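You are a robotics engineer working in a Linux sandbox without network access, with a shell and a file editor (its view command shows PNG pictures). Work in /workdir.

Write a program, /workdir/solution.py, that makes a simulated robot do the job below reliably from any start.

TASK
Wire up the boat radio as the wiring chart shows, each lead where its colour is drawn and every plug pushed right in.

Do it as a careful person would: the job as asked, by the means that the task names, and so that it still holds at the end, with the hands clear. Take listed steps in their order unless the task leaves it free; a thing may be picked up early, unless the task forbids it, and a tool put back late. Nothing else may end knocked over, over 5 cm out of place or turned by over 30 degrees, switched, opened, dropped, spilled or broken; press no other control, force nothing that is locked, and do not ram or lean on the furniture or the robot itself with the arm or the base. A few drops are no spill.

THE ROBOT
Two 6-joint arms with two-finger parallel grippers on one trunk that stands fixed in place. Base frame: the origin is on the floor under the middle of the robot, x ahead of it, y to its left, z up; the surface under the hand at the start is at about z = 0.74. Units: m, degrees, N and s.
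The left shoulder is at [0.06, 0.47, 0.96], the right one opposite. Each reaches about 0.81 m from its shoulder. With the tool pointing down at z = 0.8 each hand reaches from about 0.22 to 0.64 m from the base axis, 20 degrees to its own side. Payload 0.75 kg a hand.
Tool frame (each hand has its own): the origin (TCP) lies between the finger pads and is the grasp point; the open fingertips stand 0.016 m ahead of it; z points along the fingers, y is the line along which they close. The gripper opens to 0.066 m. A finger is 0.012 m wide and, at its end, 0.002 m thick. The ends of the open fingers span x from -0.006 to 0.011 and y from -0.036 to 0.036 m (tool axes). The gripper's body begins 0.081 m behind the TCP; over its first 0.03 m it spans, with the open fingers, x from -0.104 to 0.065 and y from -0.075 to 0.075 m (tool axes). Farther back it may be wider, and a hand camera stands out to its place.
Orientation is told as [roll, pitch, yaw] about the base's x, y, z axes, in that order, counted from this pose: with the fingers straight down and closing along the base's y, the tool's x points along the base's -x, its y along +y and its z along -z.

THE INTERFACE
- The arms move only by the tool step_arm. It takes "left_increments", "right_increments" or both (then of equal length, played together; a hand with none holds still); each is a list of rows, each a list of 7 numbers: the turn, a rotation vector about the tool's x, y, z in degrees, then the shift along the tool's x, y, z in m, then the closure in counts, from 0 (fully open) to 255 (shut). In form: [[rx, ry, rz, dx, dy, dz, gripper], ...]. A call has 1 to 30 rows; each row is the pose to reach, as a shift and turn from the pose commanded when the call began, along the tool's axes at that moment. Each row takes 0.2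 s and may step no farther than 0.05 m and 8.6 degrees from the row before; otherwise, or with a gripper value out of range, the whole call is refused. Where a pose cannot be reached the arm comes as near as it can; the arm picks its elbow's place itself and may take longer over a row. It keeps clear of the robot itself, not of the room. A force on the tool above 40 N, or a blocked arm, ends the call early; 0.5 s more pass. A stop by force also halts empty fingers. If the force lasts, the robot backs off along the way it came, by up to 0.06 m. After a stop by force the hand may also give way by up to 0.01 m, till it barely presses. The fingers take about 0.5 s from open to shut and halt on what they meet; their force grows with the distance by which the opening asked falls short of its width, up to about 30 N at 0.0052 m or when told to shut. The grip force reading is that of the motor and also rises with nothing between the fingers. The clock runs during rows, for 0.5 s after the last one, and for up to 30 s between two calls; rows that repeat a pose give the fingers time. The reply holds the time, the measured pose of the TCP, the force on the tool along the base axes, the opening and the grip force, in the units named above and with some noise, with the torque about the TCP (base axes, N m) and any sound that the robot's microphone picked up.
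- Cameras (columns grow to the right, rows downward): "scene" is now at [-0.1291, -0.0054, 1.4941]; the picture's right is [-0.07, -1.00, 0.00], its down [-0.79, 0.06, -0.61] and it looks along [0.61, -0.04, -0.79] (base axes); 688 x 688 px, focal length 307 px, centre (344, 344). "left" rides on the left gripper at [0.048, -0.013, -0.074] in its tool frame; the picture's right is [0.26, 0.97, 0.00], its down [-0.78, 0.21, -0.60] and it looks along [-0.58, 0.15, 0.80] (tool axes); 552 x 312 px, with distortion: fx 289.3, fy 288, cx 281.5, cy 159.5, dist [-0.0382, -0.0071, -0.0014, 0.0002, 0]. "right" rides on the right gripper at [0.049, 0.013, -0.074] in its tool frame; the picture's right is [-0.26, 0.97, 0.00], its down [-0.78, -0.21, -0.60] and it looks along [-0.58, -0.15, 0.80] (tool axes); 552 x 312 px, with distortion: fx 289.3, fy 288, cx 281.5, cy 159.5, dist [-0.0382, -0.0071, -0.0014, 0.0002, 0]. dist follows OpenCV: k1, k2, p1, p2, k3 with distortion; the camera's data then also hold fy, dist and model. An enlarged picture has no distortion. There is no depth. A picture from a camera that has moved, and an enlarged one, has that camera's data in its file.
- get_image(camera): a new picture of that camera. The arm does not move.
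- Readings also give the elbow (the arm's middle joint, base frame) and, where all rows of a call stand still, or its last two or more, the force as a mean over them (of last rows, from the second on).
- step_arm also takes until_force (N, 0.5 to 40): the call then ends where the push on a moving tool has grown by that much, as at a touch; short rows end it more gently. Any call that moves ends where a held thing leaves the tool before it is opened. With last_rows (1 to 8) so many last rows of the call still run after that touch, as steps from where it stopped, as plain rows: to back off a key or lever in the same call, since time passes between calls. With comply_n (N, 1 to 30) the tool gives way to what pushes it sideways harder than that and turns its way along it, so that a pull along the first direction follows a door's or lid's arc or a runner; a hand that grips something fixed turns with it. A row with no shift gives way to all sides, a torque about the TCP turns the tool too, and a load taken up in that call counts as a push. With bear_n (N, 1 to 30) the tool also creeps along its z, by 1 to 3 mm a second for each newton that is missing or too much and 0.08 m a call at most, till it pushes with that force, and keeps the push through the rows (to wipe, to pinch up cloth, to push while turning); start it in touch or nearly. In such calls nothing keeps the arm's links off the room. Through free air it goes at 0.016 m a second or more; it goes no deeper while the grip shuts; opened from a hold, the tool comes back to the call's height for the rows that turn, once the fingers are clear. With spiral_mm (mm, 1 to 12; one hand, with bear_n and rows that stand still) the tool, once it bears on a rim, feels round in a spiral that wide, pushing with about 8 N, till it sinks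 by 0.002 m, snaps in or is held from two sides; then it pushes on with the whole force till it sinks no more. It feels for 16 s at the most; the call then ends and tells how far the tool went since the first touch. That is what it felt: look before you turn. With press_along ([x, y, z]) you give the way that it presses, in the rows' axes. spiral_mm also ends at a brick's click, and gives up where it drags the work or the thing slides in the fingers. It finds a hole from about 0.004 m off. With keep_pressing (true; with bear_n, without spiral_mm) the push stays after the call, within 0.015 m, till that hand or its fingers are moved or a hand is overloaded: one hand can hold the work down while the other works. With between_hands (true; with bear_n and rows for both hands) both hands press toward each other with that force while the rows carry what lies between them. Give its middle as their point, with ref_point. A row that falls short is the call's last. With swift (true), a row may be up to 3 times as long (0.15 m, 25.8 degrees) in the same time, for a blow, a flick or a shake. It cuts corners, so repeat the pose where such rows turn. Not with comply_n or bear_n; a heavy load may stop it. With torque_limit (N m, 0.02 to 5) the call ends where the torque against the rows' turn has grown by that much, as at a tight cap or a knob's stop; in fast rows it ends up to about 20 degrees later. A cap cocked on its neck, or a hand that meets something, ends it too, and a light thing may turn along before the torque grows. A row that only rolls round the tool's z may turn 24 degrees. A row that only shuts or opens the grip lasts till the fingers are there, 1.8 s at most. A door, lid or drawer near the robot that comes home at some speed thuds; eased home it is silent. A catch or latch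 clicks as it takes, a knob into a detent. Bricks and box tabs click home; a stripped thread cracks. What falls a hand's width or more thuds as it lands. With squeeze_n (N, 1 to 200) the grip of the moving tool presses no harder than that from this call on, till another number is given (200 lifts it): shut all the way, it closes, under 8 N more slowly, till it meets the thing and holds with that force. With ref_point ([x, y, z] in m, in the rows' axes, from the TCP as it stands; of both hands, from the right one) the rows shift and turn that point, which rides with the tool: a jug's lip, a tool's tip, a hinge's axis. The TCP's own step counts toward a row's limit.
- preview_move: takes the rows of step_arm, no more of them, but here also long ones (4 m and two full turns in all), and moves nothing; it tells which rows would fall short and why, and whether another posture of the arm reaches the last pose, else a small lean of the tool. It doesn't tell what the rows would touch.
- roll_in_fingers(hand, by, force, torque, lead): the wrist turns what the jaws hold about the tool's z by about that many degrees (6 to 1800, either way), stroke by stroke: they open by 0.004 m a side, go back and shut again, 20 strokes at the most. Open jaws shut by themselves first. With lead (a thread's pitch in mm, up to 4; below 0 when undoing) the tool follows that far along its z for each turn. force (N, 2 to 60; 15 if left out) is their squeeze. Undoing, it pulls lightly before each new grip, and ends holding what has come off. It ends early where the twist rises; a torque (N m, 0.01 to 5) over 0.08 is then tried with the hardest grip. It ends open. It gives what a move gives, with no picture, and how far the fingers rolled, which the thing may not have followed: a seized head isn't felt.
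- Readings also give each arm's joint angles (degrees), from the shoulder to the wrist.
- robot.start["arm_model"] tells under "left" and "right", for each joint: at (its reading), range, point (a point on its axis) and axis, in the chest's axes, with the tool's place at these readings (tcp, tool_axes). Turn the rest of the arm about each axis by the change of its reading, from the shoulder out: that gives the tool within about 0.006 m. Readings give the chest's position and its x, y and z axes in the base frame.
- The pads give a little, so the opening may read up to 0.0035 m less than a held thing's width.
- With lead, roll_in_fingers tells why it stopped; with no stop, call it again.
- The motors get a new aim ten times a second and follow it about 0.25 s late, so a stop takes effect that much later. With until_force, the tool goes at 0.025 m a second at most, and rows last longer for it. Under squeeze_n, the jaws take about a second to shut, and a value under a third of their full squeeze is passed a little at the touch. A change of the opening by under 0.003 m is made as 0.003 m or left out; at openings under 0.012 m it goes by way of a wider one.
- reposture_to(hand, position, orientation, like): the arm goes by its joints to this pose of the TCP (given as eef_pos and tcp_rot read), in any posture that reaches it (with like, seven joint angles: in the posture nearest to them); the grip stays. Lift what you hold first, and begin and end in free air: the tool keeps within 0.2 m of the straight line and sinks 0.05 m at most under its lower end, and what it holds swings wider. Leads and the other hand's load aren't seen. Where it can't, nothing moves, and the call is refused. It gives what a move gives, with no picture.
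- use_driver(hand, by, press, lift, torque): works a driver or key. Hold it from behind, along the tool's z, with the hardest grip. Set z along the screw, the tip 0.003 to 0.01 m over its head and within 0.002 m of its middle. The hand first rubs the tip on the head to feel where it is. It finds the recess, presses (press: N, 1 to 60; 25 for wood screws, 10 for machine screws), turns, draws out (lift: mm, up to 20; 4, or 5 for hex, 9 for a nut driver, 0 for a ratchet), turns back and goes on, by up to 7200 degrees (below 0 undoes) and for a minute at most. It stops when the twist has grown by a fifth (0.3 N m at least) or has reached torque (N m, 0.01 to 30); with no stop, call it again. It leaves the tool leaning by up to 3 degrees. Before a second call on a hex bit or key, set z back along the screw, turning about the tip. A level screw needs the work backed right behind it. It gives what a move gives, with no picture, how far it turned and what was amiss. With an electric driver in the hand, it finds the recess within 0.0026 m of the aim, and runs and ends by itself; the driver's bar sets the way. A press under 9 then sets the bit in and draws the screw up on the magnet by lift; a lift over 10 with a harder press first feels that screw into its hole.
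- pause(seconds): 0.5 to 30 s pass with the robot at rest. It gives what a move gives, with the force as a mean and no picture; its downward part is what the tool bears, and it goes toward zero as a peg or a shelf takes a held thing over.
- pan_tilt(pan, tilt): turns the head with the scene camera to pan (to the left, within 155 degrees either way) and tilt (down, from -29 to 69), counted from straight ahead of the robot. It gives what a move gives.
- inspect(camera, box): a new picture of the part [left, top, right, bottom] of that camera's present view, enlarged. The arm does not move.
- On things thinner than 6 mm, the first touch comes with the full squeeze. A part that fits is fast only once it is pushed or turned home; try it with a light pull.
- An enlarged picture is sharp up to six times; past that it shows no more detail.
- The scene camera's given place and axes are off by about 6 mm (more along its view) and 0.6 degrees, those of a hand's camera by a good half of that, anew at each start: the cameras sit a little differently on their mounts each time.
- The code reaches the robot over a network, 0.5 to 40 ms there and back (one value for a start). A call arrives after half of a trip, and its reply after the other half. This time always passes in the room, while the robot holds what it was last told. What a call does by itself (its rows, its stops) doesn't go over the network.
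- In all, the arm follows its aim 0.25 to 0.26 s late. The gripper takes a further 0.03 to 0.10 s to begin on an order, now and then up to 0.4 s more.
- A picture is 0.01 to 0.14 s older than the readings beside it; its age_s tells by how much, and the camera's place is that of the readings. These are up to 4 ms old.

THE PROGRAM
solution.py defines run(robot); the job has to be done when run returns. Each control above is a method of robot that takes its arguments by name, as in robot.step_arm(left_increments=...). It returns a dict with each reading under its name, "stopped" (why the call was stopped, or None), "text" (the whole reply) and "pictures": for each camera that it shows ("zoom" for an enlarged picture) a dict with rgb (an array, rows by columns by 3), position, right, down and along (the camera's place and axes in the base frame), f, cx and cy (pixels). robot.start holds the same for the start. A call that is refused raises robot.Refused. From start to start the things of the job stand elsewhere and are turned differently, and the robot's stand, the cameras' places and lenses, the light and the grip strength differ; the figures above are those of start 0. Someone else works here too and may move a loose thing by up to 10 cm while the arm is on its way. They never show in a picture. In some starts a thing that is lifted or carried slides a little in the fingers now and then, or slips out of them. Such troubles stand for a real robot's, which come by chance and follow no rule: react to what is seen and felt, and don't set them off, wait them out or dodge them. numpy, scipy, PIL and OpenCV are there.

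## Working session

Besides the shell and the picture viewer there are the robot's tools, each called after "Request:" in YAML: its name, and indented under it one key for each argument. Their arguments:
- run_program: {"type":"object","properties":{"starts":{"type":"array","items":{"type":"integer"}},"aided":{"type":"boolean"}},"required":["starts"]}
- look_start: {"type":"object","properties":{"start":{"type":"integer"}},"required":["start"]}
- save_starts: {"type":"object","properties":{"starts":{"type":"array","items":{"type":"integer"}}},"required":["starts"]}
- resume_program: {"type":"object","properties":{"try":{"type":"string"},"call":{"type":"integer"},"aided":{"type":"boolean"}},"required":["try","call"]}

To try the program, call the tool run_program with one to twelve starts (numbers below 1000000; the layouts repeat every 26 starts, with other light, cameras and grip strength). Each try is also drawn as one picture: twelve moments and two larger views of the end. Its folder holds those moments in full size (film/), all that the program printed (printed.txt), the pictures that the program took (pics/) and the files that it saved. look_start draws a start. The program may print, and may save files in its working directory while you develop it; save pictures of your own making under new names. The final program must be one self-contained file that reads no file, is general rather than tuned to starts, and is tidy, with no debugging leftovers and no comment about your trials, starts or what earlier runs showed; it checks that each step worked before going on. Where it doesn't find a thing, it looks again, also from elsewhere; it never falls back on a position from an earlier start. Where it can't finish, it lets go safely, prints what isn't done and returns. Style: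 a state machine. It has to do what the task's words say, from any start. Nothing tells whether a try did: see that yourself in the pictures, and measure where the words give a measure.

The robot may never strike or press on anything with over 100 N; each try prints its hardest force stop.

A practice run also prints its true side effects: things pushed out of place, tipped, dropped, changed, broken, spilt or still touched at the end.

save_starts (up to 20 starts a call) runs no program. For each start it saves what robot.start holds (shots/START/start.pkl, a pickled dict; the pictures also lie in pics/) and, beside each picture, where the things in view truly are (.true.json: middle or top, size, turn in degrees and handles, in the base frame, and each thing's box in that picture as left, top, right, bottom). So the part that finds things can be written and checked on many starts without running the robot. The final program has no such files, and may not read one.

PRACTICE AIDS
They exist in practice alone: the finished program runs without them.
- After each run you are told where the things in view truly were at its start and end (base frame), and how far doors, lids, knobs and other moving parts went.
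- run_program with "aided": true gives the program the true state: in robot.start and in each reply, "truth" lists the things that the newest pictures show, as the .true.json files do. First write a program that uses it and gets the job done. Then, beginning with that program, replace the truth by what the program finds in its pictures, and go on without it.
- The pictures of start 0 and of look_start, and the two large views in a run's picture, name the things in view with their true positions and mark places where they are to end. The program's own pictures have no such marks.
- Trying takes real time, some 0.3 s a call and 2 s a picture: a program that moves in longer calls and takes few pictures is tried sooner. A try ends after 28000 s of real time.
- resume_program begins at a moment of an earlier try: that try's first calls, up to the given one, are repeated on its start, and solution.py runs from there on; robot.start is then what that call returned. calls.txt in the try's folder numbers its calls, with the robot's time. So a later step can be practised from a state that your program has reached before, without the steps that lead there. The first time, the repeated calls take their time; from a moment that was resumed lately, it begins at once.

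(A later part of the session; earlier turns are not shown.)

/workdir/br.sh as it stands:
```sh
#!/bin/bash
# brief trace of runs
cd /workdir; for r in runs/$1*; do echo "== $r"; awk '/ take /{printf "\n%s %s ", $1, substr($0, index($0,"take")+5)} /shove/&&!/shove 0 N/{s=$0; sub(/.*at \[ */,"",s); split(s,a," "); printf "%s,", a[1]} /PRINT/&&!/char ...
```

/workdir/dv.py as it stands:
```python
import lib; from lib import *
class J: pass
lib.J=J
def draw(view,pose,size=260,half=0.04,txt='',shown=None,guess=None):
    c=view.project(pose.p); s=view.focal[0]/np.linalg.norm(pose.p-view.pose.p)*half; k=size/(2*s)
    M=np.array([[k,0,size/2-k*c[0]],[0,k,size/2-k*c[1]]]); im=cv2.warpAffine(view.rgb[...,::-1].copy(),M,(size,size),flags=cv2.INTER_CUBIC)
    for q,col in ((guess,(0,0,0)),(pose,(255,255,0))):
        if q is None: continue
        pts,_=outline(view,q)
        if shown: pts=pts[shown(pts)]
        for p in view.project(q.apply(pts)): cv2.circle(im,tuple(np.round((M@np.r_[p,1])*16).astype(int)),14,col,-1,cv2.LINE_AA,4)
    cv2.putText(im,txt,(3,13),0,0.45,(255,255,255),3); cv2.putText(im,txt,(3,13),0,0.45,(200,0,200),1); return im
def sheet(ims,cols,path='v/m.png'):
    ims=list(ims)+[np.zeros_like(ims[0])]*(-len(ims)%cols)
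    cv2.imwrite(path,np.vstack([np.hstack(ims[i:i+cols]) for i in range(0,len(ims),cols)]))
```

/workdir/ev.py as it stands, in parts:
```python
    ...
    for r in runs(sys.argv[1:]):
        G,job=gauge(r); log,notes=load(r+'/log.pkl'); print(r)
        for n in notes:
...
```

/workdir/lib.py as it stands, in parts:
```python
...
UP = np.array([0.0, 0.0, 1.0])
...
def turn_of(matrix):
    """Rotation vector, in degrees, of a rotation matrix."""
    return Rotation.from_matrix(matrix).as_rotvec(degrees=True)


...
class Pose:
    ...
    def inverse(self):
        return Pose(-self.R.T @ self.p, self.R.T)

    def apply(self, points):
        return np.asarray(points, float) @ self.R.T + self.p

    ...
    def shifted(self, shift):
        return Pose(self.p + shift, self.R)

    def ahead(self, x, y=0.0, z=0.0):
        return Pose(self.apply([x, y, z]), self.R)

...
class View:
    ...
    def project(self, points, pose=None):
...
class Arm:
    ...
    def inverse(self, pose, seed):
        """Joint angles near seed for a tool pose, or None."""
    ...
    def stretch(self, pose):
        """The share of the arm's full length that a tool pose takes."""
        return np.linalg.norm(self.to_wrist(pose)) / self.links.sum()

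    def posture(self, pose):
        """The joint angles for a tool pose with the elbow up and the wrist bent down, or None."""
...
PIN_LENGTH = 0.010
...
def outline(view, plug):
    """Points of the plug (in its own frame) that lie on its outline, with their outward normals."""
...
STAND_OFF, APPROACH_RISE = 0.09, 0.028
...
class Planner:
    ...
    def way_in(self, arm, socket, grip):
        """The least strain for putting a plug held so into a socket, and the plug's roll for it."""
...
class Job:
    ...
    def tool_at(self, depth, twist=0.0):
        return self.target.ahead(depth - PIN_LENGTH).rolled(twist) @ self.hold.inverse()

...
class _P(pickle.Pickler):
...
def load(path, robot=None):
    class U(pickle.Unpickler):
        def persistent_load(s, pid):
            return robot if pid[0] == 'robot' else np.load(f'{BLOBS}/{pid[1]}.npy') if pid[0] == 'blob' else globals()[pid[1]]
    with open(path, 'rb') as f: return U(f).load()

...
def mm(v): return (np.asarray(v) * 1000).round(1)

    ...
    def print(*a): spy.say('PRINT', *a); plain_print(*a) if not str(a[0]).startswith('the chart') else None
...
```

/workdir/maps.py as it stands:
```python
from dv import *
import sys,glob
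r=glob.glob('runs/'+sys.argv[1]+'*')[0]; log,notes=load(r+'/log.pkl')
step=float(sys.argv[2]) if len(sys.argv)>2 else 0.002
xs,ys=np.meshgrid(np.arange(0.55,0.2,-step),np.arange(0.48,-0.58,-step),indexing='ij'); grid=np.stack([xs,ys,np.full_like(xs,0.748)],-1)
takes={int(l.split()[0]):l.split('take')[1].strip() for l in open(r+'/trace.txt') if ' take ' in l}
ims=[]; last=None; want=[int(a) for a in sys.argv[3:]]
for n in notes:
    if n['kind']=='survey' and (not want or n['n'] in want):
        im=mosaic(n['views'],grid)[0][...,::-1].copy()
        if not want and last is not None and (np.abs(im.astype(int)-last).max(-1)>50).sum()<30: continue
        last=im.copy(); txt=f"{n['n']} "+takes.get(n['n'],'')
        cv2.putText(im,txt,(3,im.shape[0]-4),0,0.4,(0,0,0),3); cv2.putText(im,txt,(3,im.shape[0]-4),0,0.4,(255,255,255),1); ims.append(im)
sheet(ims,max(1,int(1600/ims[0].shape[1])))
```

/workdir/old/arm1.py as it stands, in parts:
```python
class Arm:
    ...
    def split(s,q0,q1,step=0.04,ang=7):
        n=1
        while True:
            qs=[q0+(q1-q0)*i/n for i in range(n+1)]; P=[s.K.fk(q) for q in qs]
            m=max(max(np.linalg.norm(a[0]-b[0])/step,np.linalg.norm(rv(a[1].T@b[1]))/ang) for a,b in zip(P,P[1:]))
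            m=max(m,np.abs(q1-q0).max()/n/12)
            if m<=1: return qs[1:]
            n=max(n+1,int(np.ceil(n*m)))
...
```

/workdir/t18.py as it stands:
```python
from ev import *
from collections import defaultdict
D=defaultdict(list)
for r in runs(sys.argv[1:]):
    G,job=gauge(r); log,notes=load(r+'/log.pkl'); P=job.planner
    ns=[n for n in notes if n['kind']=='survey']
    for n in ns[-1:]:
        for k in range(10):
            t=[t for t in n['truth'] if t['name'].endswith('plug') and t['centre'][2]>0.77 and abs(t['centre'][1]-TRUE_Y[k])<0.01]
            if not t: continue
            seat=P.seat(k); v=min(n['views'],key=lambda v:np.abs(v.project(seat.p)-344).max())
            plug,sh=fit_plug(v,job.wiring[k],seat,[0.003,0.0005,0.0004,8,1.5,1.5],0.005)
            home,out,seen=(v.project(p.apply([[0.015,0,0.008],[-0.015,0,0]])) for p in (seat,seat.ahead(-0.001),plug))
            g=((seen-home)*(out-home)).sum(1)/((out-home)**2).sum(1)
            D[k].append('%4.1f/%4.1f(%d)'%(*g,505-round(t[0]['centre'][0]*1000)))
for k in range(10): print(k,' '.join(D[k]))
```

```bash
cd /workdir; ./br.sh 026
```

```text
== runs/026_start4

42 1.7 red [0.336 0.147] yaw17 left lean30 -> S3 tail[0.38 0.28] 4.6,5.7,6.7,7.8,8.9,9.9, T: r2(0,4)
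80 -0.0 red [0.498 0.031] yaw0 left lean30 -> S3 RESEAT 9.1,11.6,15.,
98 0.4 red [0.351 0.297] yaw71 left lean25 -> S2 5.7,10.2,13.2,17.5, T: r0(180,0) r0
129 5.0 green [0.441 0.216] yaw-12 left lean20 -> [0.42 0.43] yaw55 tail[0.33 0.18] 
151 1.1 yellow [ 0.45 -0.023] yaw-8 left lean25 -> S0 tail[ 0.41 -0.02] !!line_up: the yellow plug sits badly in the fingers !!lay_down: the left arm cannot reach [ 0.45 -0.023 0.759] !!lower: the left arm cannot reach [ 0.451 -0.023 0.762]
174 3.6 white [ 0.387 -0.314] yaw18 right lean10 -> [ 0.43 -0.37] yaw-55 tail[ 0.37 -0.1 ] 
197 0.2 white [ 0.427 -0.371] yaw-28 right lean30 -> S5 tail[ 0.41 -0.35] 5.6,10.4,11.6,13.8, T: r0(180,0) r0 w0(180,0)
233 0.2 white [ 0.402 -0.335] yaw-58 right lean30 -> S8 6.,10.3,12.7,17., T: r0(180,0) r0 w0(180,0) w0
263 2.3 blue [ 0.458 -0.253] yaw45 right lean25 -> S6 tail[ 0.41 -0.4 ] !!line_up: the blue plug sits badly in the fingers T: r0(180,0) r0 w1(183,0) w1
287 1.0 blue [ 0.433 -0.393] yaw-39 right lean30 -> S6 tail[ 0.39 -0.4 ] 7.4,10.3,12.5,15.3, T: r0(180,0) r0 w1(182,1) b0 w1
323 1.2 blue [ 0.37 -0.413] yaw-69 right lean25 -> S9 5.4,9.5,12.1,16.3, T: r0(180,0) r0 w1(182,1) b0 w1 b0(180,0)
353 4.3 yellow [ 0.445 -0.025] yaw-23 left lean30 -> S0 tail[ 0.39 -0.02] 8.1,10.8,14.3, T: y0 r0(180,0) r0 w1(182,1) b0 w1 b0(180,0)
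387 0.7 yellow [0.363 0.037] yaw-72 left lean25 -> S1 !!line_up: the left arm cannot reach [0.413 0.2 0.821] T: y0 r0(180,0) r1(0,3) w1(182,1) b0 w1 b0(180,0)
405 0.6 yellow [0.424 0.001] yaw-75 left lean30 land0.008 -> S1 7.9,9.7,13.4, STOP(the force on the tool passed its limit at 52 N ()13.7, T: y0 y0 r0(180,0) r1(0,3) w1(182,1) b0 w1 b0(180,0)
433 5.6 green [0.426 0.427] yaw52 left lean20 -> [ 0.37 -0.05] yaw-55 tail[0.3 0.28] 
456 0.5 green [ 0.37 -0.049] yaw-38 right lean30 -> S7 tail[0.33 0. ] 6.1,10.8,13.4,17.3, T: y0 y0 r0(180,0) r1(0,3) w1(182,2) b0 g0 w1 b0(180,0)
489 0.2 green [ 0.315 -0.014] yaw76 right lean25 -> S4 4.8,7.9,10.4,10.9, T: y0 y0 r0(180,0) r1(0,3) g0 w1(182,2) b0 g0 w1 b0(180,0)
519 -0.0 red [0.501 0.031] yaw0 left lean30 -> S3 RESEAT 10.4,12.7,15.5, T: y0 y0 r0(180,0) r0 g0 w1(182,2) b0 g0 w1 b0(180,0) !!done: all ten plugs are right in
 gaps 0:1.0 1:1.6 2:0.1 3:0.0 4:-0.0 5:0.7 6:-0.3 7:-0.4 8:-0.8 9:-0.6 loose cpu 1.1
 y0 y0 r0(180,0) r0 g0 w1(182,2) b0 g0 w1 b0(180,0)
== runs/026_start5

42 2.5 white [ 0.399 -0.393] yaw36 right lean25 -> S8 tail[ 0.41 -0.05] 6.,10.5,11.6,14.4,
77 0.9 white [ 0.427 -0.122] yaw41 right lean25 -> S5 7.2,11.7,12.1,
107 4.2 blue [ 0.421 -0.224] yaw35 right lean20 -> [ 0.43 -0.4 ] yaw-55 tail[ 0.33 -0.13] STOP(the force on the tool passed its limit at 40 N () !!hoist: the right arm was stopped: stopped in row 10 (right hand): the T: w1(3,0) w1(-1,-2)
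126 4.9 green [0.464 0.348] yaw-20 left lean20 -> [ 0.37 -0.05] yaw-55 tail[0.37 0.25] 
149 0.7 green [ 0.362 -0.051] yaw-36 right lean30 -> S4 tail[ 0.39 -0.35] 5.3,10.,10.9,11.1, T: g0(180,0) w1(3,0) w1(-1,-2)
184 0.6 green [ 0.353 -0.325] yaw-83 right lean30 -> S7 7.3,11.5,13.2,16.9, T: g0(180,0) w1(2,1) g0 w1
215 0.3 yellow [0.419 0.117] yaw17 left lean30 -> S1 tail[0.35 0.42] 8.5,9.5,11.6, STOP(the force on the tool passed its limit at 42 N ()15.2, T: y0 g0(180,0) w1(2,1) g0 w1
249 0.9 yellow [0.316 0.387] yaw90 left lean25 -> S0 6.3,10.8,12.5,16.7, T: y0(-60,0) y0 g0(180,0) w1(2,1) g0 w1
281 0.5 red [0.381 0.155] yaw38 left lean30 -> S3 tail[0.41 0.35] 6.1,9.8,10.4, T: y0(41,0) y0 r0 g0(180,0) w1(2,1) g0 w1
316 0.2 red [0.372 0.321] yaw67 left lean30 -> S2 6.3,10.9,13.3,17.6, T: y0(59,0) y0 r0(180,0) r0 g0(180,0) w1(2,1) g0 w1
344 3.5 blue [ 0.426 -0.129] yaw69 right lean30 -> S6 tail[ 0.41 -0.4 ] STOP(the force on the tool passed its limit at 40 N () !!hoist: the right arm was stopped: stopped in row 7 (right hand): the f STOP(the force on the tool passed its limit at 40 N () !!lay_down: the right arm was stopped: stopped in row 6 (right hand): th T: y0(59,0) y0 r0(180,0) r0 g0(180,0) w2 g0 w1
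365 5.8 blue [ 0.448 -0.149] yaw40 right lean25 -> S6 tail[ 0.41 -0.4 ] !!take: something keeps the fingers from getting round the blue plug
379 10.3 blue [ 0.455 -0.119] yaw0 right lean30 land0.024 -> S6 tail[ 0.41 -0.4 ] !!take: the blue plug is not in the fingers (they are 0.0000 m apart) T: y0(59,0) y0 r0(180,0) r0 g0(180,0) w2(-2,2) g0 w1(-2,1)
394 5.6 blue [ 0.474 -0.121] yaw31 right lean25 -> S6 tail[ 0.41 -0.4 ] STOP(the force on the tool passed its limit at 40 N () !!hoist: the right arm was stopped: stopped in row 10 (right hand): the STOP(the arm was blocked (hand on something outside);) !!lay_down: the right arm was stopped: stopped in row 15 (right hand): t T: y0(59,0) y0 r0(180,0) r0 g0(180,0) w2(3,-1) g0 w1(-3,0)
412 1.9 blue [ 0.4 -0.139] yaw135 right lean30 land0.008 -> S6 tail[ 0.41 -0.4 ] 6.5,10.7,11.8,14., T: y0(59,0) y0 r0(180,0) r0 g0(180,0) w2(2,0) b0 g0 w1(-2,1)
449 5.5 blue [ 0.459 -0.329] yaw-37 right lean30 land-0.008 -> S9 !!line_up: the blue plug sits badly in the fingers T: y0(59,0) y0 r0(180,0) r0 g0(180,1) w2(2,1) b0(-9,0) g0 w1
472 3.9 blue [ 0.459 -0.329] yaw-20 right lean25 land-0.008 -> S9 5.8,10.1,11.9,14.6, T: y0(59,0) y0 r0(180,0) r0 g0(180,1) w2(2,1) b0(-2,0) g0 w1 b0
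500 -0.1 white [ 0.504 -0.075] yaw0 right lean30 -> S5 RESEAT 10.1,10.9, T: y0(59,0) y0 r0(180,0) r0 g0(180,1) w0 b0 g0 w1 b0
520 -0.1 white [ 0.507 -0.324] yaw0 right lean25 -> S8 RESEAT 10.7,11.9,14.4, T: y0(59,0) y0 r0(180,0) r0 g0(180,1) w0 b0 g0 w0 b0 !!done: all ten plugs are right in
 gaps 0:-0.2 1:1.4 2:0.1 3:0.4 4:0.3 5:0.1 6:-0.3 7:0.2 8:-0.3 9:-0.4 loose cpu 1.4
 y0(59,0) y0 r0(180,0) r0 g0(180,1) w0 b0 g0 w0 b0
== runs/026_start6

42 0.5 red [0.43 0.011] yaw-6 left lean30 -> S3 tail[0.43 0.35] 6.6,11.3,11.6,
78 0.0 red [0.428 0.306] yaw61 left lean30 -> S2 9.3,12.,14.8,
107 5.0 green [0.478 0.262] yaw-10 left lean20 -> [0.43 0.43] yaw55 tail[0.33 0.18] 
132 4.1 yellow [ 0.454 -0.031] yaw2 left lean40 -> [0.43 0.25] yaw55 tail[ 0.41 -0.05] 
157 1.3 yellow [0.428 0.251] yaw55 left lean30 -> S1 tail[0.35 0.33] 4.5,7.6,9.2,12.8,16.4,
191 1.1 yellow [0.338 0.29 ] yaw100 left lean25 -> S0 6.7,11.1,13.,18.6, T: y0(180,0) y0 r0 r0
222 0.2 white [ 0.369 -0.213] yaw6 right lean30 -> S5 tail[ 0.4 -0.35] 6.1,10.7,11.2, T: y0(180,0) y0 r0 r0 w0
259 0.2 white [ 0.389 -0.291] yaw-54 right lean30 -> S8 4.9,6.1,10.1,13.5,17.6, T: y0(180,0) y0 r0 r0 w0 w0
290 1.6 blue [ 0.446 -0.065] yaw-40 right lean30 land-0.008 -> S6 tail[ 0.4 -0.4] 9.3,11.4,12.4,14.3, T: y0(180,0) y0 r0 r0 w0 b0 w0
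323 1.0 blue [ 0.414 -0.369] yaw-54 right lean30 -> S9 8.8,10.6,12.1,15.5, T: y0(180,0) y0 r0 r0 w0 b0 w0 b0
355 6.2 green [0.316 0.233] yaw-55 left lean10 -> [ 0.33 -0.07] yaw-55 tail[0.39 0.18] 
378 0.7 green [ 0.325 -0.071] yaw-53 right lean30 -> S4 tail[ 0.32 -0.27] 6.7,10.7,12.4,13.2, T: y0(180,0) y0 r0 r0 g0 w0 b0 w0 b0
411 1.4 green [ 0.288 -0.205] yaw-101 right lean30 -> S7 6.7,10.9,12.4,15.7, T: y0(180,0) y0 r0 r0 g0 w0 b0 g0(177,0) w0 b0 !!done: all ten plugs are right in
 gaps 0:1.3 1:1.3 2:0.4 3:0.3 4:0.3 5:-0.2 6:-0.1 7:0.1 8:-0.4 9:-0.4 loose cpu 1.0
 y0(180,0) y0 r0 r0 g0 w0 b0 g0(177,0) w0 b0
== runs/026_start7
 !!the left camera's place on the hand is taken as given
42 1.3 red [0.424 0.06 ] yaw-18 left lean30 -> S3 tail[0.37 0.35] 7.5,13.,13.4,
76 0.7 red [0.349 0.306] yaw77 left lean30 -> S2 9.1,14., T: r0(180,-1) r0
106 4.6 green [0.48 0.232] yaw22 left lean30 -> [ 0.33 -0.15] yaw-55 tail[0.33 0.18] !!lay_down: the left arm cannot reach [ 0.329 -0.144 0.766] !!lower: the left arm cannot reach [ 0.33 -0.144 0.769]
126 5.2 yellow [0.464 0.016] yaw-3 left lean30 land-0.016 -> S1 tail[0.35 0.43] !!line_up: the yellow plug sits badly in the fingers T: r0(180,0) r0
153 2.1 white [ 0.437 -0.39 ] yaw33 right lean30 -> S5 tail[ 0.43 -0.35] 4.3,9.6,9.5, T: r0(180,0) r0 w0
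189 1.4 white [ 0.385 -0.292] yaw-74 right lean25 land-0.016 -> S8 5.5,9.4,10.6,12.6,15., T: r0(180,0) r0 w0 w0(180,0)
220 3.6 blue [ 0.43 -0.178] yaw22 right lean25 land0.016 -> S6 tail[ 0.41 -0.4 ] 5.,7.3,9.9,10.6, T: r0(180,0) r0 w0 b0 w0(182,0)
257 1.1 blue [ 0.436 -0.381] yaw-55 right lean30 -> S9 6.4,10.,12.,14.7, T: r0(180,0) r0 w0 b0 w0(184,0) b0
286 0.3 yellow [0.441 0.195] yaw20 left lean30 -> S1 tail[0.35 0.43] 5.9,11.1,12.5,14.4, T: y0(180,0) r0(180,0) r0 w0 b0 w0(184,0) b0
320 0.2 yellow [0.351 0.401] yaw67 left lean25 -> S0 8.9,13.,14.9, T: y0(180,0) y0(180,0) r0(180,0) r0 w0 b0 w0(184,0) b0
352 0.5 green [ 0.338 -0.139] yaw-44 right lean30 -> S7 tail[0.33 0. ] 4.9,8.4,9.8,11.9,14.4, T: y0(180,0) y0(180,0) r0(180,0) r0 w0 b0 g0 w0(184,0) b0
385 5.0 green [ 0.344 -0.088] yaw55 right lean20 -> [0.41 0. ] yaw55 T: y0(180,0) y0(180,0) r0(180,0) r0 w0 b0 g0 w0(185,0) b0
403 0.1 green [0.411 0. ] yaw57 right lean30 -> S4 5.3,7.1,9.8,10., T: y0(180,0) y0(180,0) r0(180,0) r0 g1(0,2) w0 b0 g0 w0(185,0) b0 !!done: all ten plugs are right in
 gaps 0:0.7 1:1.4 2:0.2 3:0.1 4:1.1 5:-0.2 6:0.2 7:-0.4 8:-0.8 9:-1.1 loose cpu 1.1
 y0(180,0) y0(180,0) r0(180,0) r0 g1(0,2) w0 b0 g0 w0(185,0) b0
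== runs/026_start8

42 3.5 blue [ 0.381 -0.232] yaw32 right lean10 -> [ 0.44 -0.47] yaw-55 tail[ 0.34 -0.2 ] 
65 5.4 green [0.418 0.322] yaw-36 left lean10 -> [ 0.33 -0.07] yaw-55 tail[0.43 0.2 ] 
87 0.8 green [ 0.337 -0.076] yaw-55 right lean30 -> S4 tail[ 0.38 -0.2 ] 5.9,8.,11.,11.8, T: g0(180,0)
122 0.4 green [ 0.348 -0.159] yaw-71 right lean30 -> S7 6.7,11.2,12.6,14.9, T: g0(180,0) g0(8,0)
151 5.2 blue [ 0.44 -0.472] yaw-14 right lean10 -> [ 0.4 -0.5] yaw-55 tail[ 0.34 -0.22] 
176 2.2 blue [ 0.398 -0.495] yaw-48 right lean30 -> S6 tail[ 0.36 -0.27] 6.5,10.8,11.8,13.2,13.7, T: g0(180,0) b0 g0(8,0)
215 1.9 blue [ 0.337 -0.217] yaw-93 right lean30 -> S9 5.6,9.4,10.7,13.4,15.5, T: g0(180,0) b0 g0(8,0) b0(180,0)
247 1.5 yellow [0.392 0.001] yaw30 left lean30 land-0.024 -> S1 tail[0.35 0.43] !!take: the left arm cannot reach [ 0.368 -0.013 0.761]
260 0.0 red [0.461 0.119] yaw10 left lean30 -> S3 tail[0.41 0.3 ] 10.,11.6,12., T: r0 g0(180,0) b0 g0(8,0) b0(180,0)
292 0.0 red [0.401 0.292] yaw60 left lean30 -> S2 7.9,11.,12.3,15.6, T: r0(180,0) r0 g0(180,0) b0 g0(8,0) b0(180,0)
324 1.5 yellow [0.392 0.001] yaw30 left lean25 -> S1 tail[0.35 0.43] 8.8,10.7,12.9,15.3, T: y0 r0(180,0) r0 g0(180,0) b0 g0(8,0) b0(180,0)
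359 0.3 yellow [0.345 0.417] yaw70 left lean25 -> S0 6.8,9.6,10.4, T: y0(180,0) y0 r0(180,0) r0 g0(180,0) b0 g0(8,0) b0(180,0)
390 4.3 white [ 0.457 -0.296] yaw35 right lean20 -> [ 0.44 -0.5 ] yaw-55 tail[ 0.34 -0.22] T: y0(180,0) y0 r0(180,0) r0 g0(180,0) b1(3,0) g0(9,0) b1(170,0)
414 0.4 white [ 0.441 -0.511] yaw-71 right lean30 -> S5 tail[ 0.36 -0.32] 9.1,10.6,10.8, T: y0(180,0) y0 r0(180,0) r0 g0(180,0) w0 b1(3,0) g0(11,0) b1(136,-2)
449 3.5 white [ 0.424 -0.356] yaw-97 right lean25 land-0.008 -> S8 5.6,10.,11.,12.4,15.7, T: y0(180,0) y0 r0(180,0) r0 g0(180,0) w0 b1(2,1) g0(14,0) w0 b1(161,-1) !!done: all ten plugs are right in
 gaps 0:1.0 1:1.0 2:-0.0 3:-0.0 4:-0.1 5:-0.5 6:0.8 7:-0.2 8:-0.8 9:0.5 loose cpu 1.1
 y0(180,0) y0 r0(180,0) r0 g0(180,0) w0 b1(2,1) g0(14,0) w0 b1(161,-1)
== runs/026_start9

42 0.3 yellow [0.39 0.098] yaw11 left lean30 -> S1 tail[0.35 0.42] 9.7,10.2,11.3,15.7,
74 0.5 yellow [0.338 0.389] yaw76 left lean25 -> S0 !!line_up: the yellow plug sits badly in the fingers
96 1.8 yellow [0.336 0.389] yaw77 left lean30 -> S0 6.5,11.,12.4,15.5, T: y0(180,0) y0
128 0.7 red [0.391 0.065] yaw15 left lean30 -> S2 tail[ 0.33 -0.08] 7.2,11.9,13.4,14.7, T: y0(180,0) y0 r0
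162 0.0 red [ 0.345 -0.048] yaw-59 left lean30 -> S3 9.,11.8,12.5, T: y0(180,0) y0 r0 r0
189 0.2 white [ 0.389 -0.308] yaw-43 right lean30 -> S5 tail[ 0.41 -0.35] 5.8,10.2,10.6, T: y0(180,0) y0 r0 r0 w0
223 0.2 white [ 0.415 -0.325] yaw-57 right lean30 -> S8 6.1,10.7,11.8,13.8, T: y0(180,0) y0 r0 r0 w0 w0
251 3.5 blue [ 0.444 -0.21 ] yaw31 right lean20 -> [ 0.43 -0.4 ] yaw-55 tail[ 0.33 -0.13] 
273 1.0 blue [ 0.427 -0.404] yaw-31 right lean30 -> S6 tail[ 0.41 -0.4 ] 5.8,9.6,11.2,12.4,14., T: y0(180,0) y0 r0 r0 w0 b0 w0
307 1.0 blue [ 0.401 -0.388] yaw-55 right lean30 -> S9 6.1,10.7,11.8,14.5, T: y0(180,0) y0 r0 r0 w0 b0 w0 b0(180,0)
335 3.7 green [0.356 0.328] yaw37 left lean20 -> [ 0.33 -0.1 ] yaw-55 tail[0.33 0.17] 
359 0.8 green [ 0.323 -0.098] yaw-59 right lean30 -> S4 tail[ 0.33 -0.28] 5.7,9.5,10.7,11.1, T: y0(180,0) y0 r0 r0 g0(-9,0) w0 b0 w0 b0(180,0)
396 0.8 green [ 0.323 -0.254] yaw-82 right lean30 -> S7 6.3,11.1,12.6,14.7, T: y0(180,0) y0 r0 r0 g0(4,0) w0 b0 g0 w0 b0(180,0) !!done: all ten plugs are right in
 gaps 0:-0.3 1:1.0 2:0.0 3:0.1 4:0.1 5:-0.4 6:-0.2 7:-0.1 8:-0.8 9:-0.6 loose cpu 1.0
 y0(180,0) y0 r0 r0 g0(4,0) w0 b0 g0 w0 b0(180,0)
```

```bash
cd /workdir; for s in 4 5 7 9; do grep -B4 "sits badly" runs/026_start$s/trace.txt | cut -c1-200; echo; done; python3 t18.py 026; python3 maps.py 026_start5 0.002 42 77 107 126 344 365 394 412 449
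```

```text
 158  243.8   fit share 1.00 moved [0.2 0.1 1.1] [-0.3 -0.4  0.5] w 14.7 vs truth [-2.   2.9  1.2] 0.4 0.7
 158  243.8 hoist 
 163  258.0 line_up 
 165  260.7   fit share 0.75 moved [ 0.  -0.1  1.4] [-0.  -6.  -0.1] w 14.7 vs truth [-6.2  1.9  2.6] 0.1 7.1
 165  260.7 PRINT line_up: the yellow plug sits badly in the fingers
--
 270  426.8   fit share 0.98 moved [0.3 0.  0.5] [0.4 1.3 0.3] w 14.7 vs truth [-2.   1.3  0.2] 1.1 -1.1
 270  426.8 hoist 
 275  441.4 line_up 
 277  444.1   fit share 0.92 moved [ 2.1 -0.2 -4.3] [ -0.5 -20.3  -2.7] w 14.7 vs truth [-1.6  2.   1.6] -2.0 -19.0
 277  444.1 PRINT line_up: the blue plug sits badly in the fingers

 452  720.1   fit share 0.86 moved [ 2.1 -0.9  0.4] [ 0.2 -1.1 -0. ] w 29.8 vs truth [ 7.7 -3.  -1.6] 2.0 -7.9
 459  728.3   fit share 0.81 moved [-4.1 -0.1  3.1] [ 0.8 -5.9 -0.2] w 14.8 vs truth [ 4.5 -0.2  1.2] 0.0 -3.3
 459  728.3 line_up 
 462  734.9   fit share 1.00 moved [-0.8 -0.  -0. ] [-0.  -2.2 -0.4] w 14.8 vs truth [5.5 1.  1.1] -0.8 -0.3
 462  734.9 PRINT line_up: the blue plug sits badly in the fingers

 136  206.5   fit share 0.95 moved [ 5.5 -0.9 -1.3] [ 0.2 -3.7  0.9] w 14.8 vs truth [ 7.   1.4 -2.1] 0.6 2.9
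 136  206.5 hoist 
 141  222.8 line_up 
 143  225.4   fit share 0.94 moved [-0.8 -0.4 -1.7] [-0.1 -1.7 -0.1] w 14.8 vs truth [ 5.8  2.  -2.6] 0.2 2.7
 143  225.4 PRINT line_up: the yellow plug sits badly in the fingers

  77  115.3   fit share 0.85 moved [ 0.7 -0.2  0.2] [-0.4 -0.1 -1. ] w 29.9 vs truth [-0.6 -0.3  0.2] -179.8 0.1
  83  122.1   fit share 1.00 moved [-0.7 -0.1 -0. ] [-0.5  2.1  0.2] w 14.8 vs truth [-1.  -0.6  0.2] -179.5 -2.0
  83  122.1 line_up 
  86  127.6   fit share 0.81 moved [ 0.2 -0.2  1.2] [ 0.1 -6.7 -0.3] w 14.8 vs truth [-0.8 -2.3  1.7] 179.4 4.6
  86  127.6 PRINT line_up: the yellow plug sits badly in the fingers

0  0.7/ 1.0(0) -0.3/-0.2(0)  1.3/ 1.2(0)  0.7/ 0.7(0)  1.0/ 1.0(0) -0.5/-0.3(0)
1  1.6/ 1.2(0)  1.4/ 0.8(0)  1.3/ 1.1(0)  1.4/ 1.0(0)  1.0/ 0.6(0)  1.0/ 0.8(0)
2  0.1/-0.2(0)  0.1/-0.1(0)  0.4/ 0.1(0)  0.2/-0.2(0) -0.0/-0.0(0)  0.0/-0.3(0)
3  0.0/-0.7(0)  0.4/-0.3(0)  0.3/-0.3(0)  0.1/-0.5(0) -0.0/-0.7(0)  0.1/-0.2(0)
4 -0.0/-0.4(0)  0.3/ 0.1(0)  0.3/-0.4(0)  1.1/ 0.4(1) -0.1/-0.8(0)  0.1/-0.7(0)
5  0.5/ 0.7(1) -0.1/ 0.1(0) -0.4/-0.2(0) -0.3/-0.2(0) -0.5/-0.6(0) -0.4/-0.5(0)
6 -0.3/-0.5(0) -0.3/-0.3(0) -0.1/-0.8(0)  0.2/-0.1(0)  0.8/ 0.7(1) -0.2/-0.9(0)
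7 -0.4/-0.7(0)  0.2/-0.3(0)  0.1/-0.4(0) -0.4/-1.2(0) -0.2/-0.2(0) -0.1/-1.1(0)
8 -2.0/-0.8(1) -0.6/-0.3(0) -1.0/-0.4(0) -1.5/-0.8(0) -1.6/-0.8(0) -1.9/-0.8(0)
9 -1.4/-0.6(0) -1.3/-0.4(0) -1.3/-0.4(0) -1.5/-1.1(0)  0.5/-0.2(1) -1.5/-0.6(0)
```

View /workdir/v/m.png

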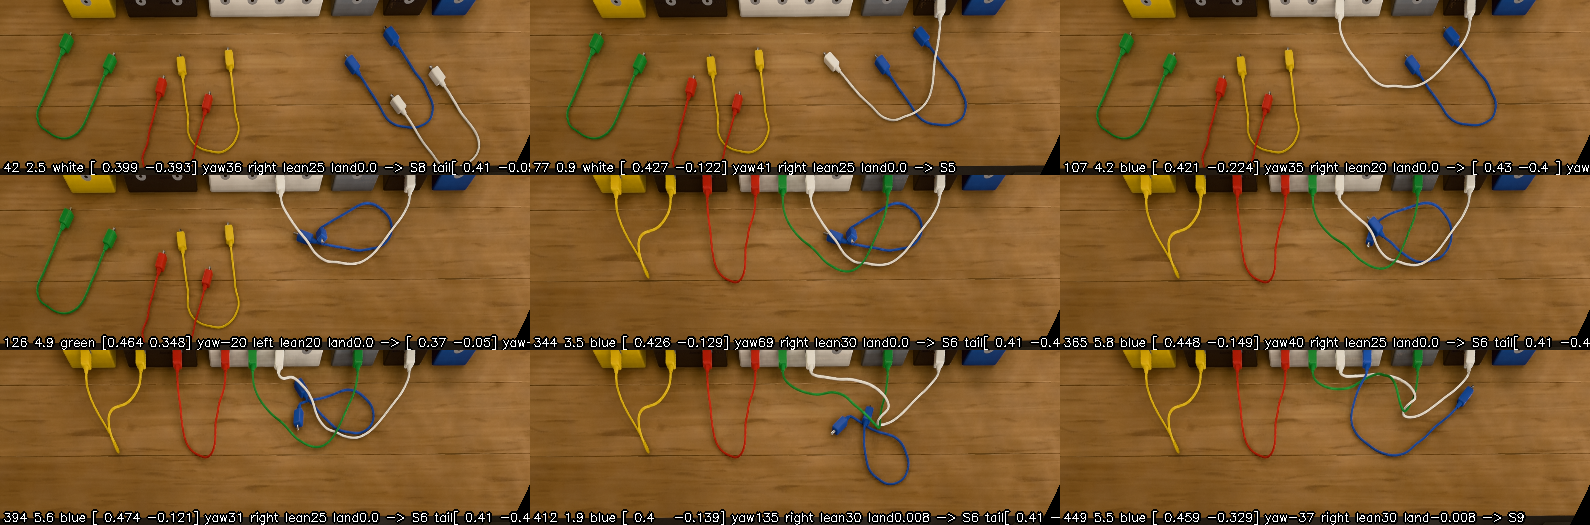

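```bash
cd /workdir; cat dv.py; cat > t20.py <<'EOF'
# hand fits: t20.py run:n ...
from ev import *
ims=[]
for a in sys.argv[1:]:
    r,k=a.split(':'); r=glob.glob('runs/'+r)[0]; log,notes=load(r+'/log.pkl')
    for n in notes:
        if n['kind']=='fit' and n['n']==int(k):
            v=n['view']; c=v.project(n['plug'].p).astype(int); S=3; x0,y0=max(0,c[0]-66),max(0,c[1]-66)
            im=cv2.resize(v.rgb[y0:y0+132,x0:x0+132,::-1],None,fx=S,fy=S,interpolation=cv2.INTER_CUBIC)
            for pose,col in ((n['guess'],(255,0,255)),(n['plug'],(255,255,0))):
                for p in v.project(pose.apply(outline(v,pose)[0])): cv2.circle(im,tuple(((p-[x0,y0]+0.5)*S).astype(int).tolist()),1,col,-1)
            cv2.putText(im,a+' %.2f'%n['share'],(3,14),0,0.45,(255,255,255),1); ims.append(im)
sheet(ims,4)
EOF
python3 t20.py 026_start4:165 026_start9:86 026_start4:277 026_start7:136 026_start7:143 026_start5:452 026_start5:459 026_start5:462
```

```text
import lib; from lib import *
class J: pass
lib.J=J
def draw(view,pose,size=260,half=0.04,txt='',shown=None,guess=None):
    c=view.project(pose.p); s=view.focal[0]/np.linalg.norm(pose.p-view.pose.p)*half; k=size/(2*s)
    M=np.array([[k,0,size/2-k*c[0]],[0,k,size/2-k*c[1]]]); im=cv2.warpAffine(view.rgb[...,::-1].copy(),M,(size,size),flags=cv2.INTER_CUBIC)
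    for q,col in ((guess,(0,0,0)),(pose,(255,255,0))):
        if q is None: continue
        pts,_=outline(view,q)
        if shown: pts=pts[shown(pts)]
        for p in view.project(q.apply(pts)): cv2.circle(im,tuple(np.round((M@np.r_[p,1])*16).astype(int)),14,col,-1,cv2.LINE_AA,4)
    cv2.putText(im,txt,(3,13),0,0.45,(255,255,255),3); cv2.putText(im,txt,(3,13),0,0.45,(200,0,200),1); return im
def sheet(ims,cols,path='v/m.png'):
    ims=list(ims)+[np.zeros_like(ims[0])]*(-len(ims)%cols)
    cv2.imwrite(path,np.vstack([np.hstack(ims[i:i+cols]) for i in range(0,len(ims),cols)]))
```

View /workdir/v/m.png

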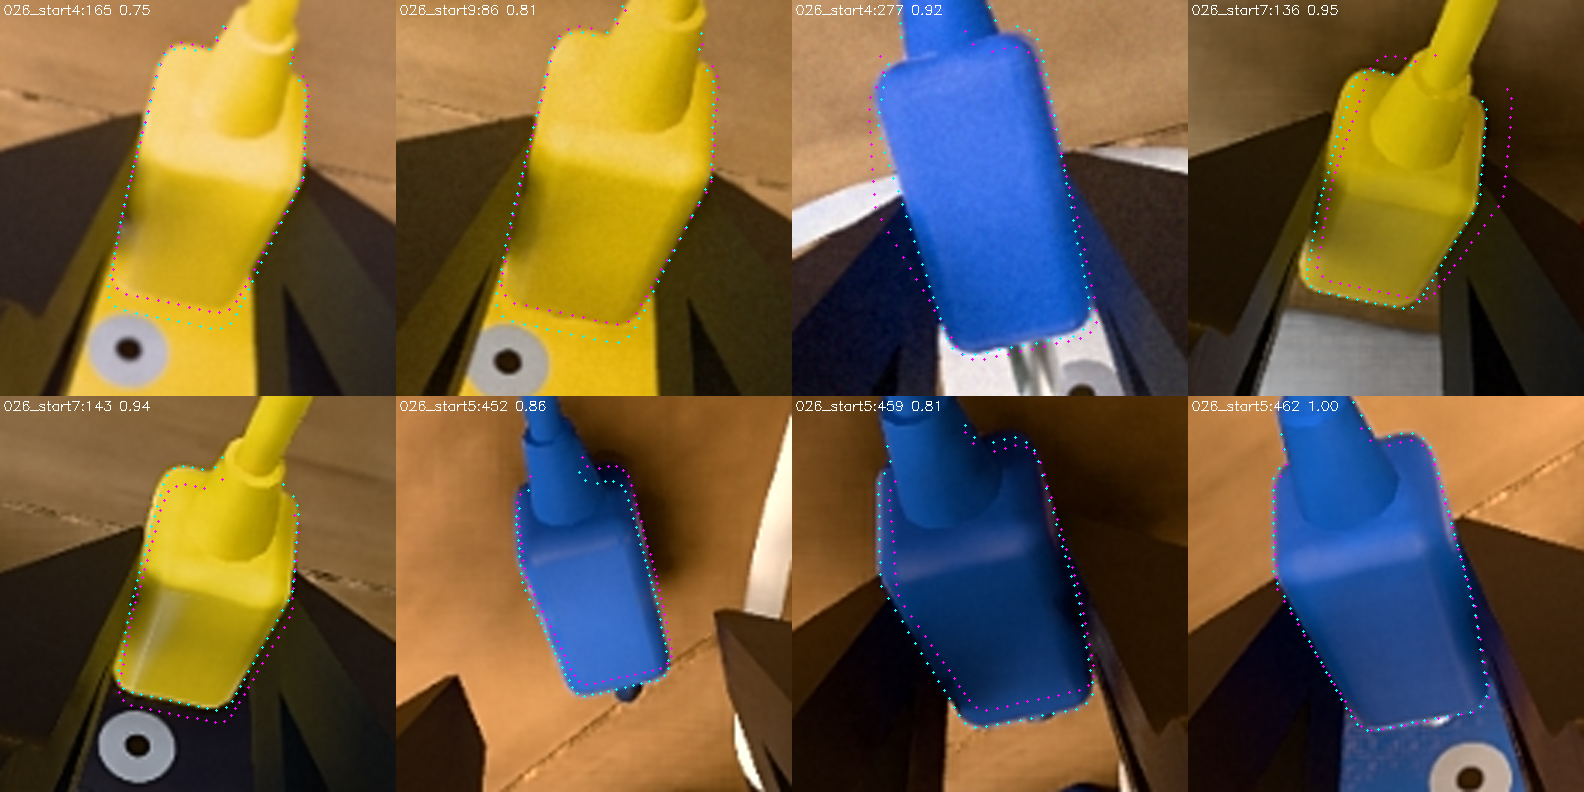

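```bash
cd /workdir; grep -n "cannot reach" runs/026*/trace.txt | cut -c1-150; cat > t21.py <<'EOF'
from ev import *
def rep(arm,pose,txt):
    q=arm.inverse(pose,arm.q); print(txt,pose.p.round(3),'stretch %.3f'%arm.stretch(pose), None if q is None else q.round(0), 'now',arm.q.round(0))
for r,n,kind in (('026_start4',167,'lay'),('026_start4',399,'line'),('026_start7',121,'lay'),('026_start8',252,'take')):
    cks=sorted(int(f.split('_')[-1][:-4]) for f in glob.glob(f'runs/{r}/ck_*.pkl')); k=min(cks,key=lambda c:abs(c-n)); job=load(f'runs/{r}/ck_{k}.pkl'); m=job.move; arm=m.arm; print(r,k,job.first_state)
    if kind=='lay': rep(arm,m.spot@m.grip,'planned'); job.hold and rep(arm,m.spot@job.hold.inverse(),'actual')
    if kind=='take': rep(arm,m.plug@m.grip,'planned'); rep(arm,m.plug.ahead(m.landing)@m.grip,'landing')
    if kind=='line': rep(arm,job.tool_at(PIN_LENGTH-STAND_OFF).shifted(APPROACH_RISE*UP),'standoff'); print(turn_of((m.grip@job.hold).R), mm((m.grip@job.hold).p), job.planner.way_in(arm,m.socket,job.hold.inverse()))
print(arm.limits)
EOF
python3 t21.py; sed -n '/^ 387/,/^ 405/p' runs/026_start4/trace.txt | cut -c1-170
```

```text
runs/026_start4/trace.txt:84: 167  265.4 PRINT lay_down: the left arm cannot reach [ 0.45  -0.023  0.759]
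runs/026_start4/trace.txt:87: 167  265.4 PRINT lower: the left arm cannot reach [ 0.451 -0.023  0.762]
runs/026_start4/trace.txt:220: 395  631.8 PRINT line_up: the left arm cannot reach [0.413 0.2   0.821]
runs/026_start7/trace.txt:55: 120  182.5 PRINT lay_down: the left arm cannot reach [ 0.329 -0.144  0.766]
runs/026_start7/trace.txt:58: 120  182.5 PRINT lower: the left arm cannot reach [ 0.33  -0.144  0.769]
runs/026_start8/trace.txt:123: 253  398.6 PRINT take: the left arm cannot reach [ 0.368 -0.013  0.761]
026_start4 167 recover
planned [ 0.448 -0.022  0.761] stretch 0.939 [ 58.  61.  51. -23.  53.  61.] now [ 56.  63.  42. -15.  63.  53.]
026_start4 400 survey
 387  618.9   gaps 0:1.0 2:0.1 3:0.1 5:0.7 6:-0.4 8:-0.6 9:-0.5 loose ygg cpu 1.1
 387  618.9   true y0 r0(180,0) r0 w1(182,1) b0 w1 b0(180,0)
 387  618.9 choose 
 387  618.9 take 0.7 yellow [0.363 0.037] yaw-72 left lean25 land0.0 -> S1
 390  626.0   fit share 0.78 moved [-2.7  0.9  0. ] [-0.1  0.   1.1] w 29.7 vs truth [-3.1  3.1  0. ] -0.2 -0.0
 394  630.1   fit share 0.75 moved [-2.8  0.1  1.5] [-0.7  2.  -0.5] w 15.0 vs truth [-2.2  3.5  0.3] 1.3 -1.5
 394  630.1 line_up 
 395  631.8 PRINT line_up: the left arm cannot reach [0.413 0.2   0.821]
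 395  631.8 recover 
 395  631.8 put_back 
 395  631.8 lay_down 
 398  636.6 let_go 
 400  639.3 survey 
 405  644.7   gaps 0:1.0 2:0.1 3:1.2 5:0.7 6:-0.3 8:-0.4 9:-0.5 loose ygg cpu 1.1Traceback (most recent call last):
  File "/workdir/t21.py", line 8, in <module>
    if kind=='line': rep(arm,job.tool_at(PIN_LENGTH-STAND_OFF).shifted(APPROACH_RISE*UP),'standoff'); print(turn_of((m.grip@job.hold).R), mm((m.grip@job.hold).p), job.planner.way_in(arm,m.socket,job.hold.inverse()))
                             ~~~~~~~~~~~^^^^^^^^^^^^^^^^^^^^^^
  File "/workdir/lib.py", line 1396, in tool_at
    return self.target.ahead(depth - PIN_LENGTH).rolled(twist) @ self.hold.inverse()
           ^^^^^^^^^^^^^^^^^
AttributeError: 'NoneType' object has no attribute 'ahead'
```

```bash
cd /workdir; cat > t21.py <<'EOF'
from ev import *
def rep(arm,pose,txt):
    q=arm.inverse(pose,arm.q); print(txt,pose.p.round(3),'stretch %.3f'%arm.stretch(pose), None if q is None else q.round(0), 'posture', arm.posture(pose), 'now',arm.q.round(0))
for r,n,kind in (('026_start4',165,'lay0'),('026_start4',395,'line'),('026_start7',120,'lay'),('026_start8',253,'take')):
    job=load(f'runs/{r}/ck_{n}.pkl'); m=job.move; arm=m.arm; print(r,n,job.first_state)
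    if kind=='lay0': rep(arm,m.plug@job.hold.inverse(),'actual')
    if kind=='lay': rep(arm,m.spot@m.grip,'planned'); rep(arm,arm.tool,'tool')
    if kind=='take': rep(arm,m.plug@m.grip,'planned'); rep(arm,m.plug.ahead(m.landing)@m.grip,'landing')
    if kind=='line': rep(arm,job.tool_at(PIN_LENGTH-STAND_OFF).shifted(APPROACH_RISE*UP),'standoff'); print(turn_of((m.grip@job.hold).R), mm((m.grip@job.hold).p), job.planner.way_in(arm,m.socket,job.hold.inverse()))
print(arm.limits)
EOF
python3 t21.py
```

```text
026_start4 165 recover
actual [ 0.45  -0.023  0.758] stretch 0.964 [ 56.  65.  42. -16.  61.  53.] posture None now [ 33.  14. 127. -36.  21.  65.]
026_start4 395 recover
standoff [0.413 0.2   0.821] stretch 0.530 [ 35.  19. 127. 130.   7. -86.] posture None now [ 52.  32.  96.  16.  30. -32.]
[-0.6884  1.9841 -0.4787] [-5.3  0.1 -1.9] (inf, -30)
026_start7 120 recover
planned [ 0.33  -0.147  0.761] stretch 0.951 [ 68.  64.  47. -10.  40.  19.] posture [ 68.3061  63.5755  47.1421 -10.1995  40.4422  19.3386] now [68. 63. 43. -7. 49. 16.]
tool [ 0.33  -0.144  0.786] stretch 0.962 [68. 63. 43. -7. 49. 16.] posture [67.822  62.6515 42.7815 -7.1919 48.6783 15.571 ] now [68. 63. 43. -7. 49. 16.]
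026_start8 253 recover
planned [ 0.389 -0.     0.761] stretch 0.948 [ 65.  63.  48. -31.  74. 105.] posture [ 64.9988  63.0867  48.206  -31.1586  74.0293 105.0173] now [ 67.  62.  47. -31.  78. 106.]
landing [ 0.369 -0.012  0.761] stretch 0.953 [ 67.  64.  47. -31.  76. 107.] posture [ 67.3759  63.8368  46.6665 -30.7139  75.8482 106.5694] now [ 67.  62.  47. -31.  78. 106.]
[[-175.  175.]
 [-104.   70.]
 [   2.  178.]
 [-175.  175.]
 [-105.  126.]
 [-175.  175.]]
```

```bash
cd /workdir; ls runs/026_start7/pics | head -12; python3 - <<'EOF'
import cv2,glob,numpy as np
fs=sorted(glob.glob('/workdir/runs/026_start7/pics/*left.png'))[:2]; print(fs)
ims=[cv2.imread(f) for f in ['/workdir/shots/7/pics/'+f for f in __import__('os').listdir('/workdir/shots/7/pics') if f.endswith('left.png')]+fs] if __import__('os').path.exists('/workdir/shots/7/pics') else [cv2.imread(f) for f in fs]
cv2.imwrite('/workdir/v/m.png',np.hstack(ims[:3]))
EOF
```

```text
000_left.json
000_left.png
000_right.json
000_right.png
000_scene.json
000_scene.png
002_left.json
002_left.png
005_right.json
005_right.png
007_scene.json
007_scene.png
['/workdir/runs/026_start7/pics/000_left.png', '/workdir/runs/026_start7/pics/002_left.png']
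```

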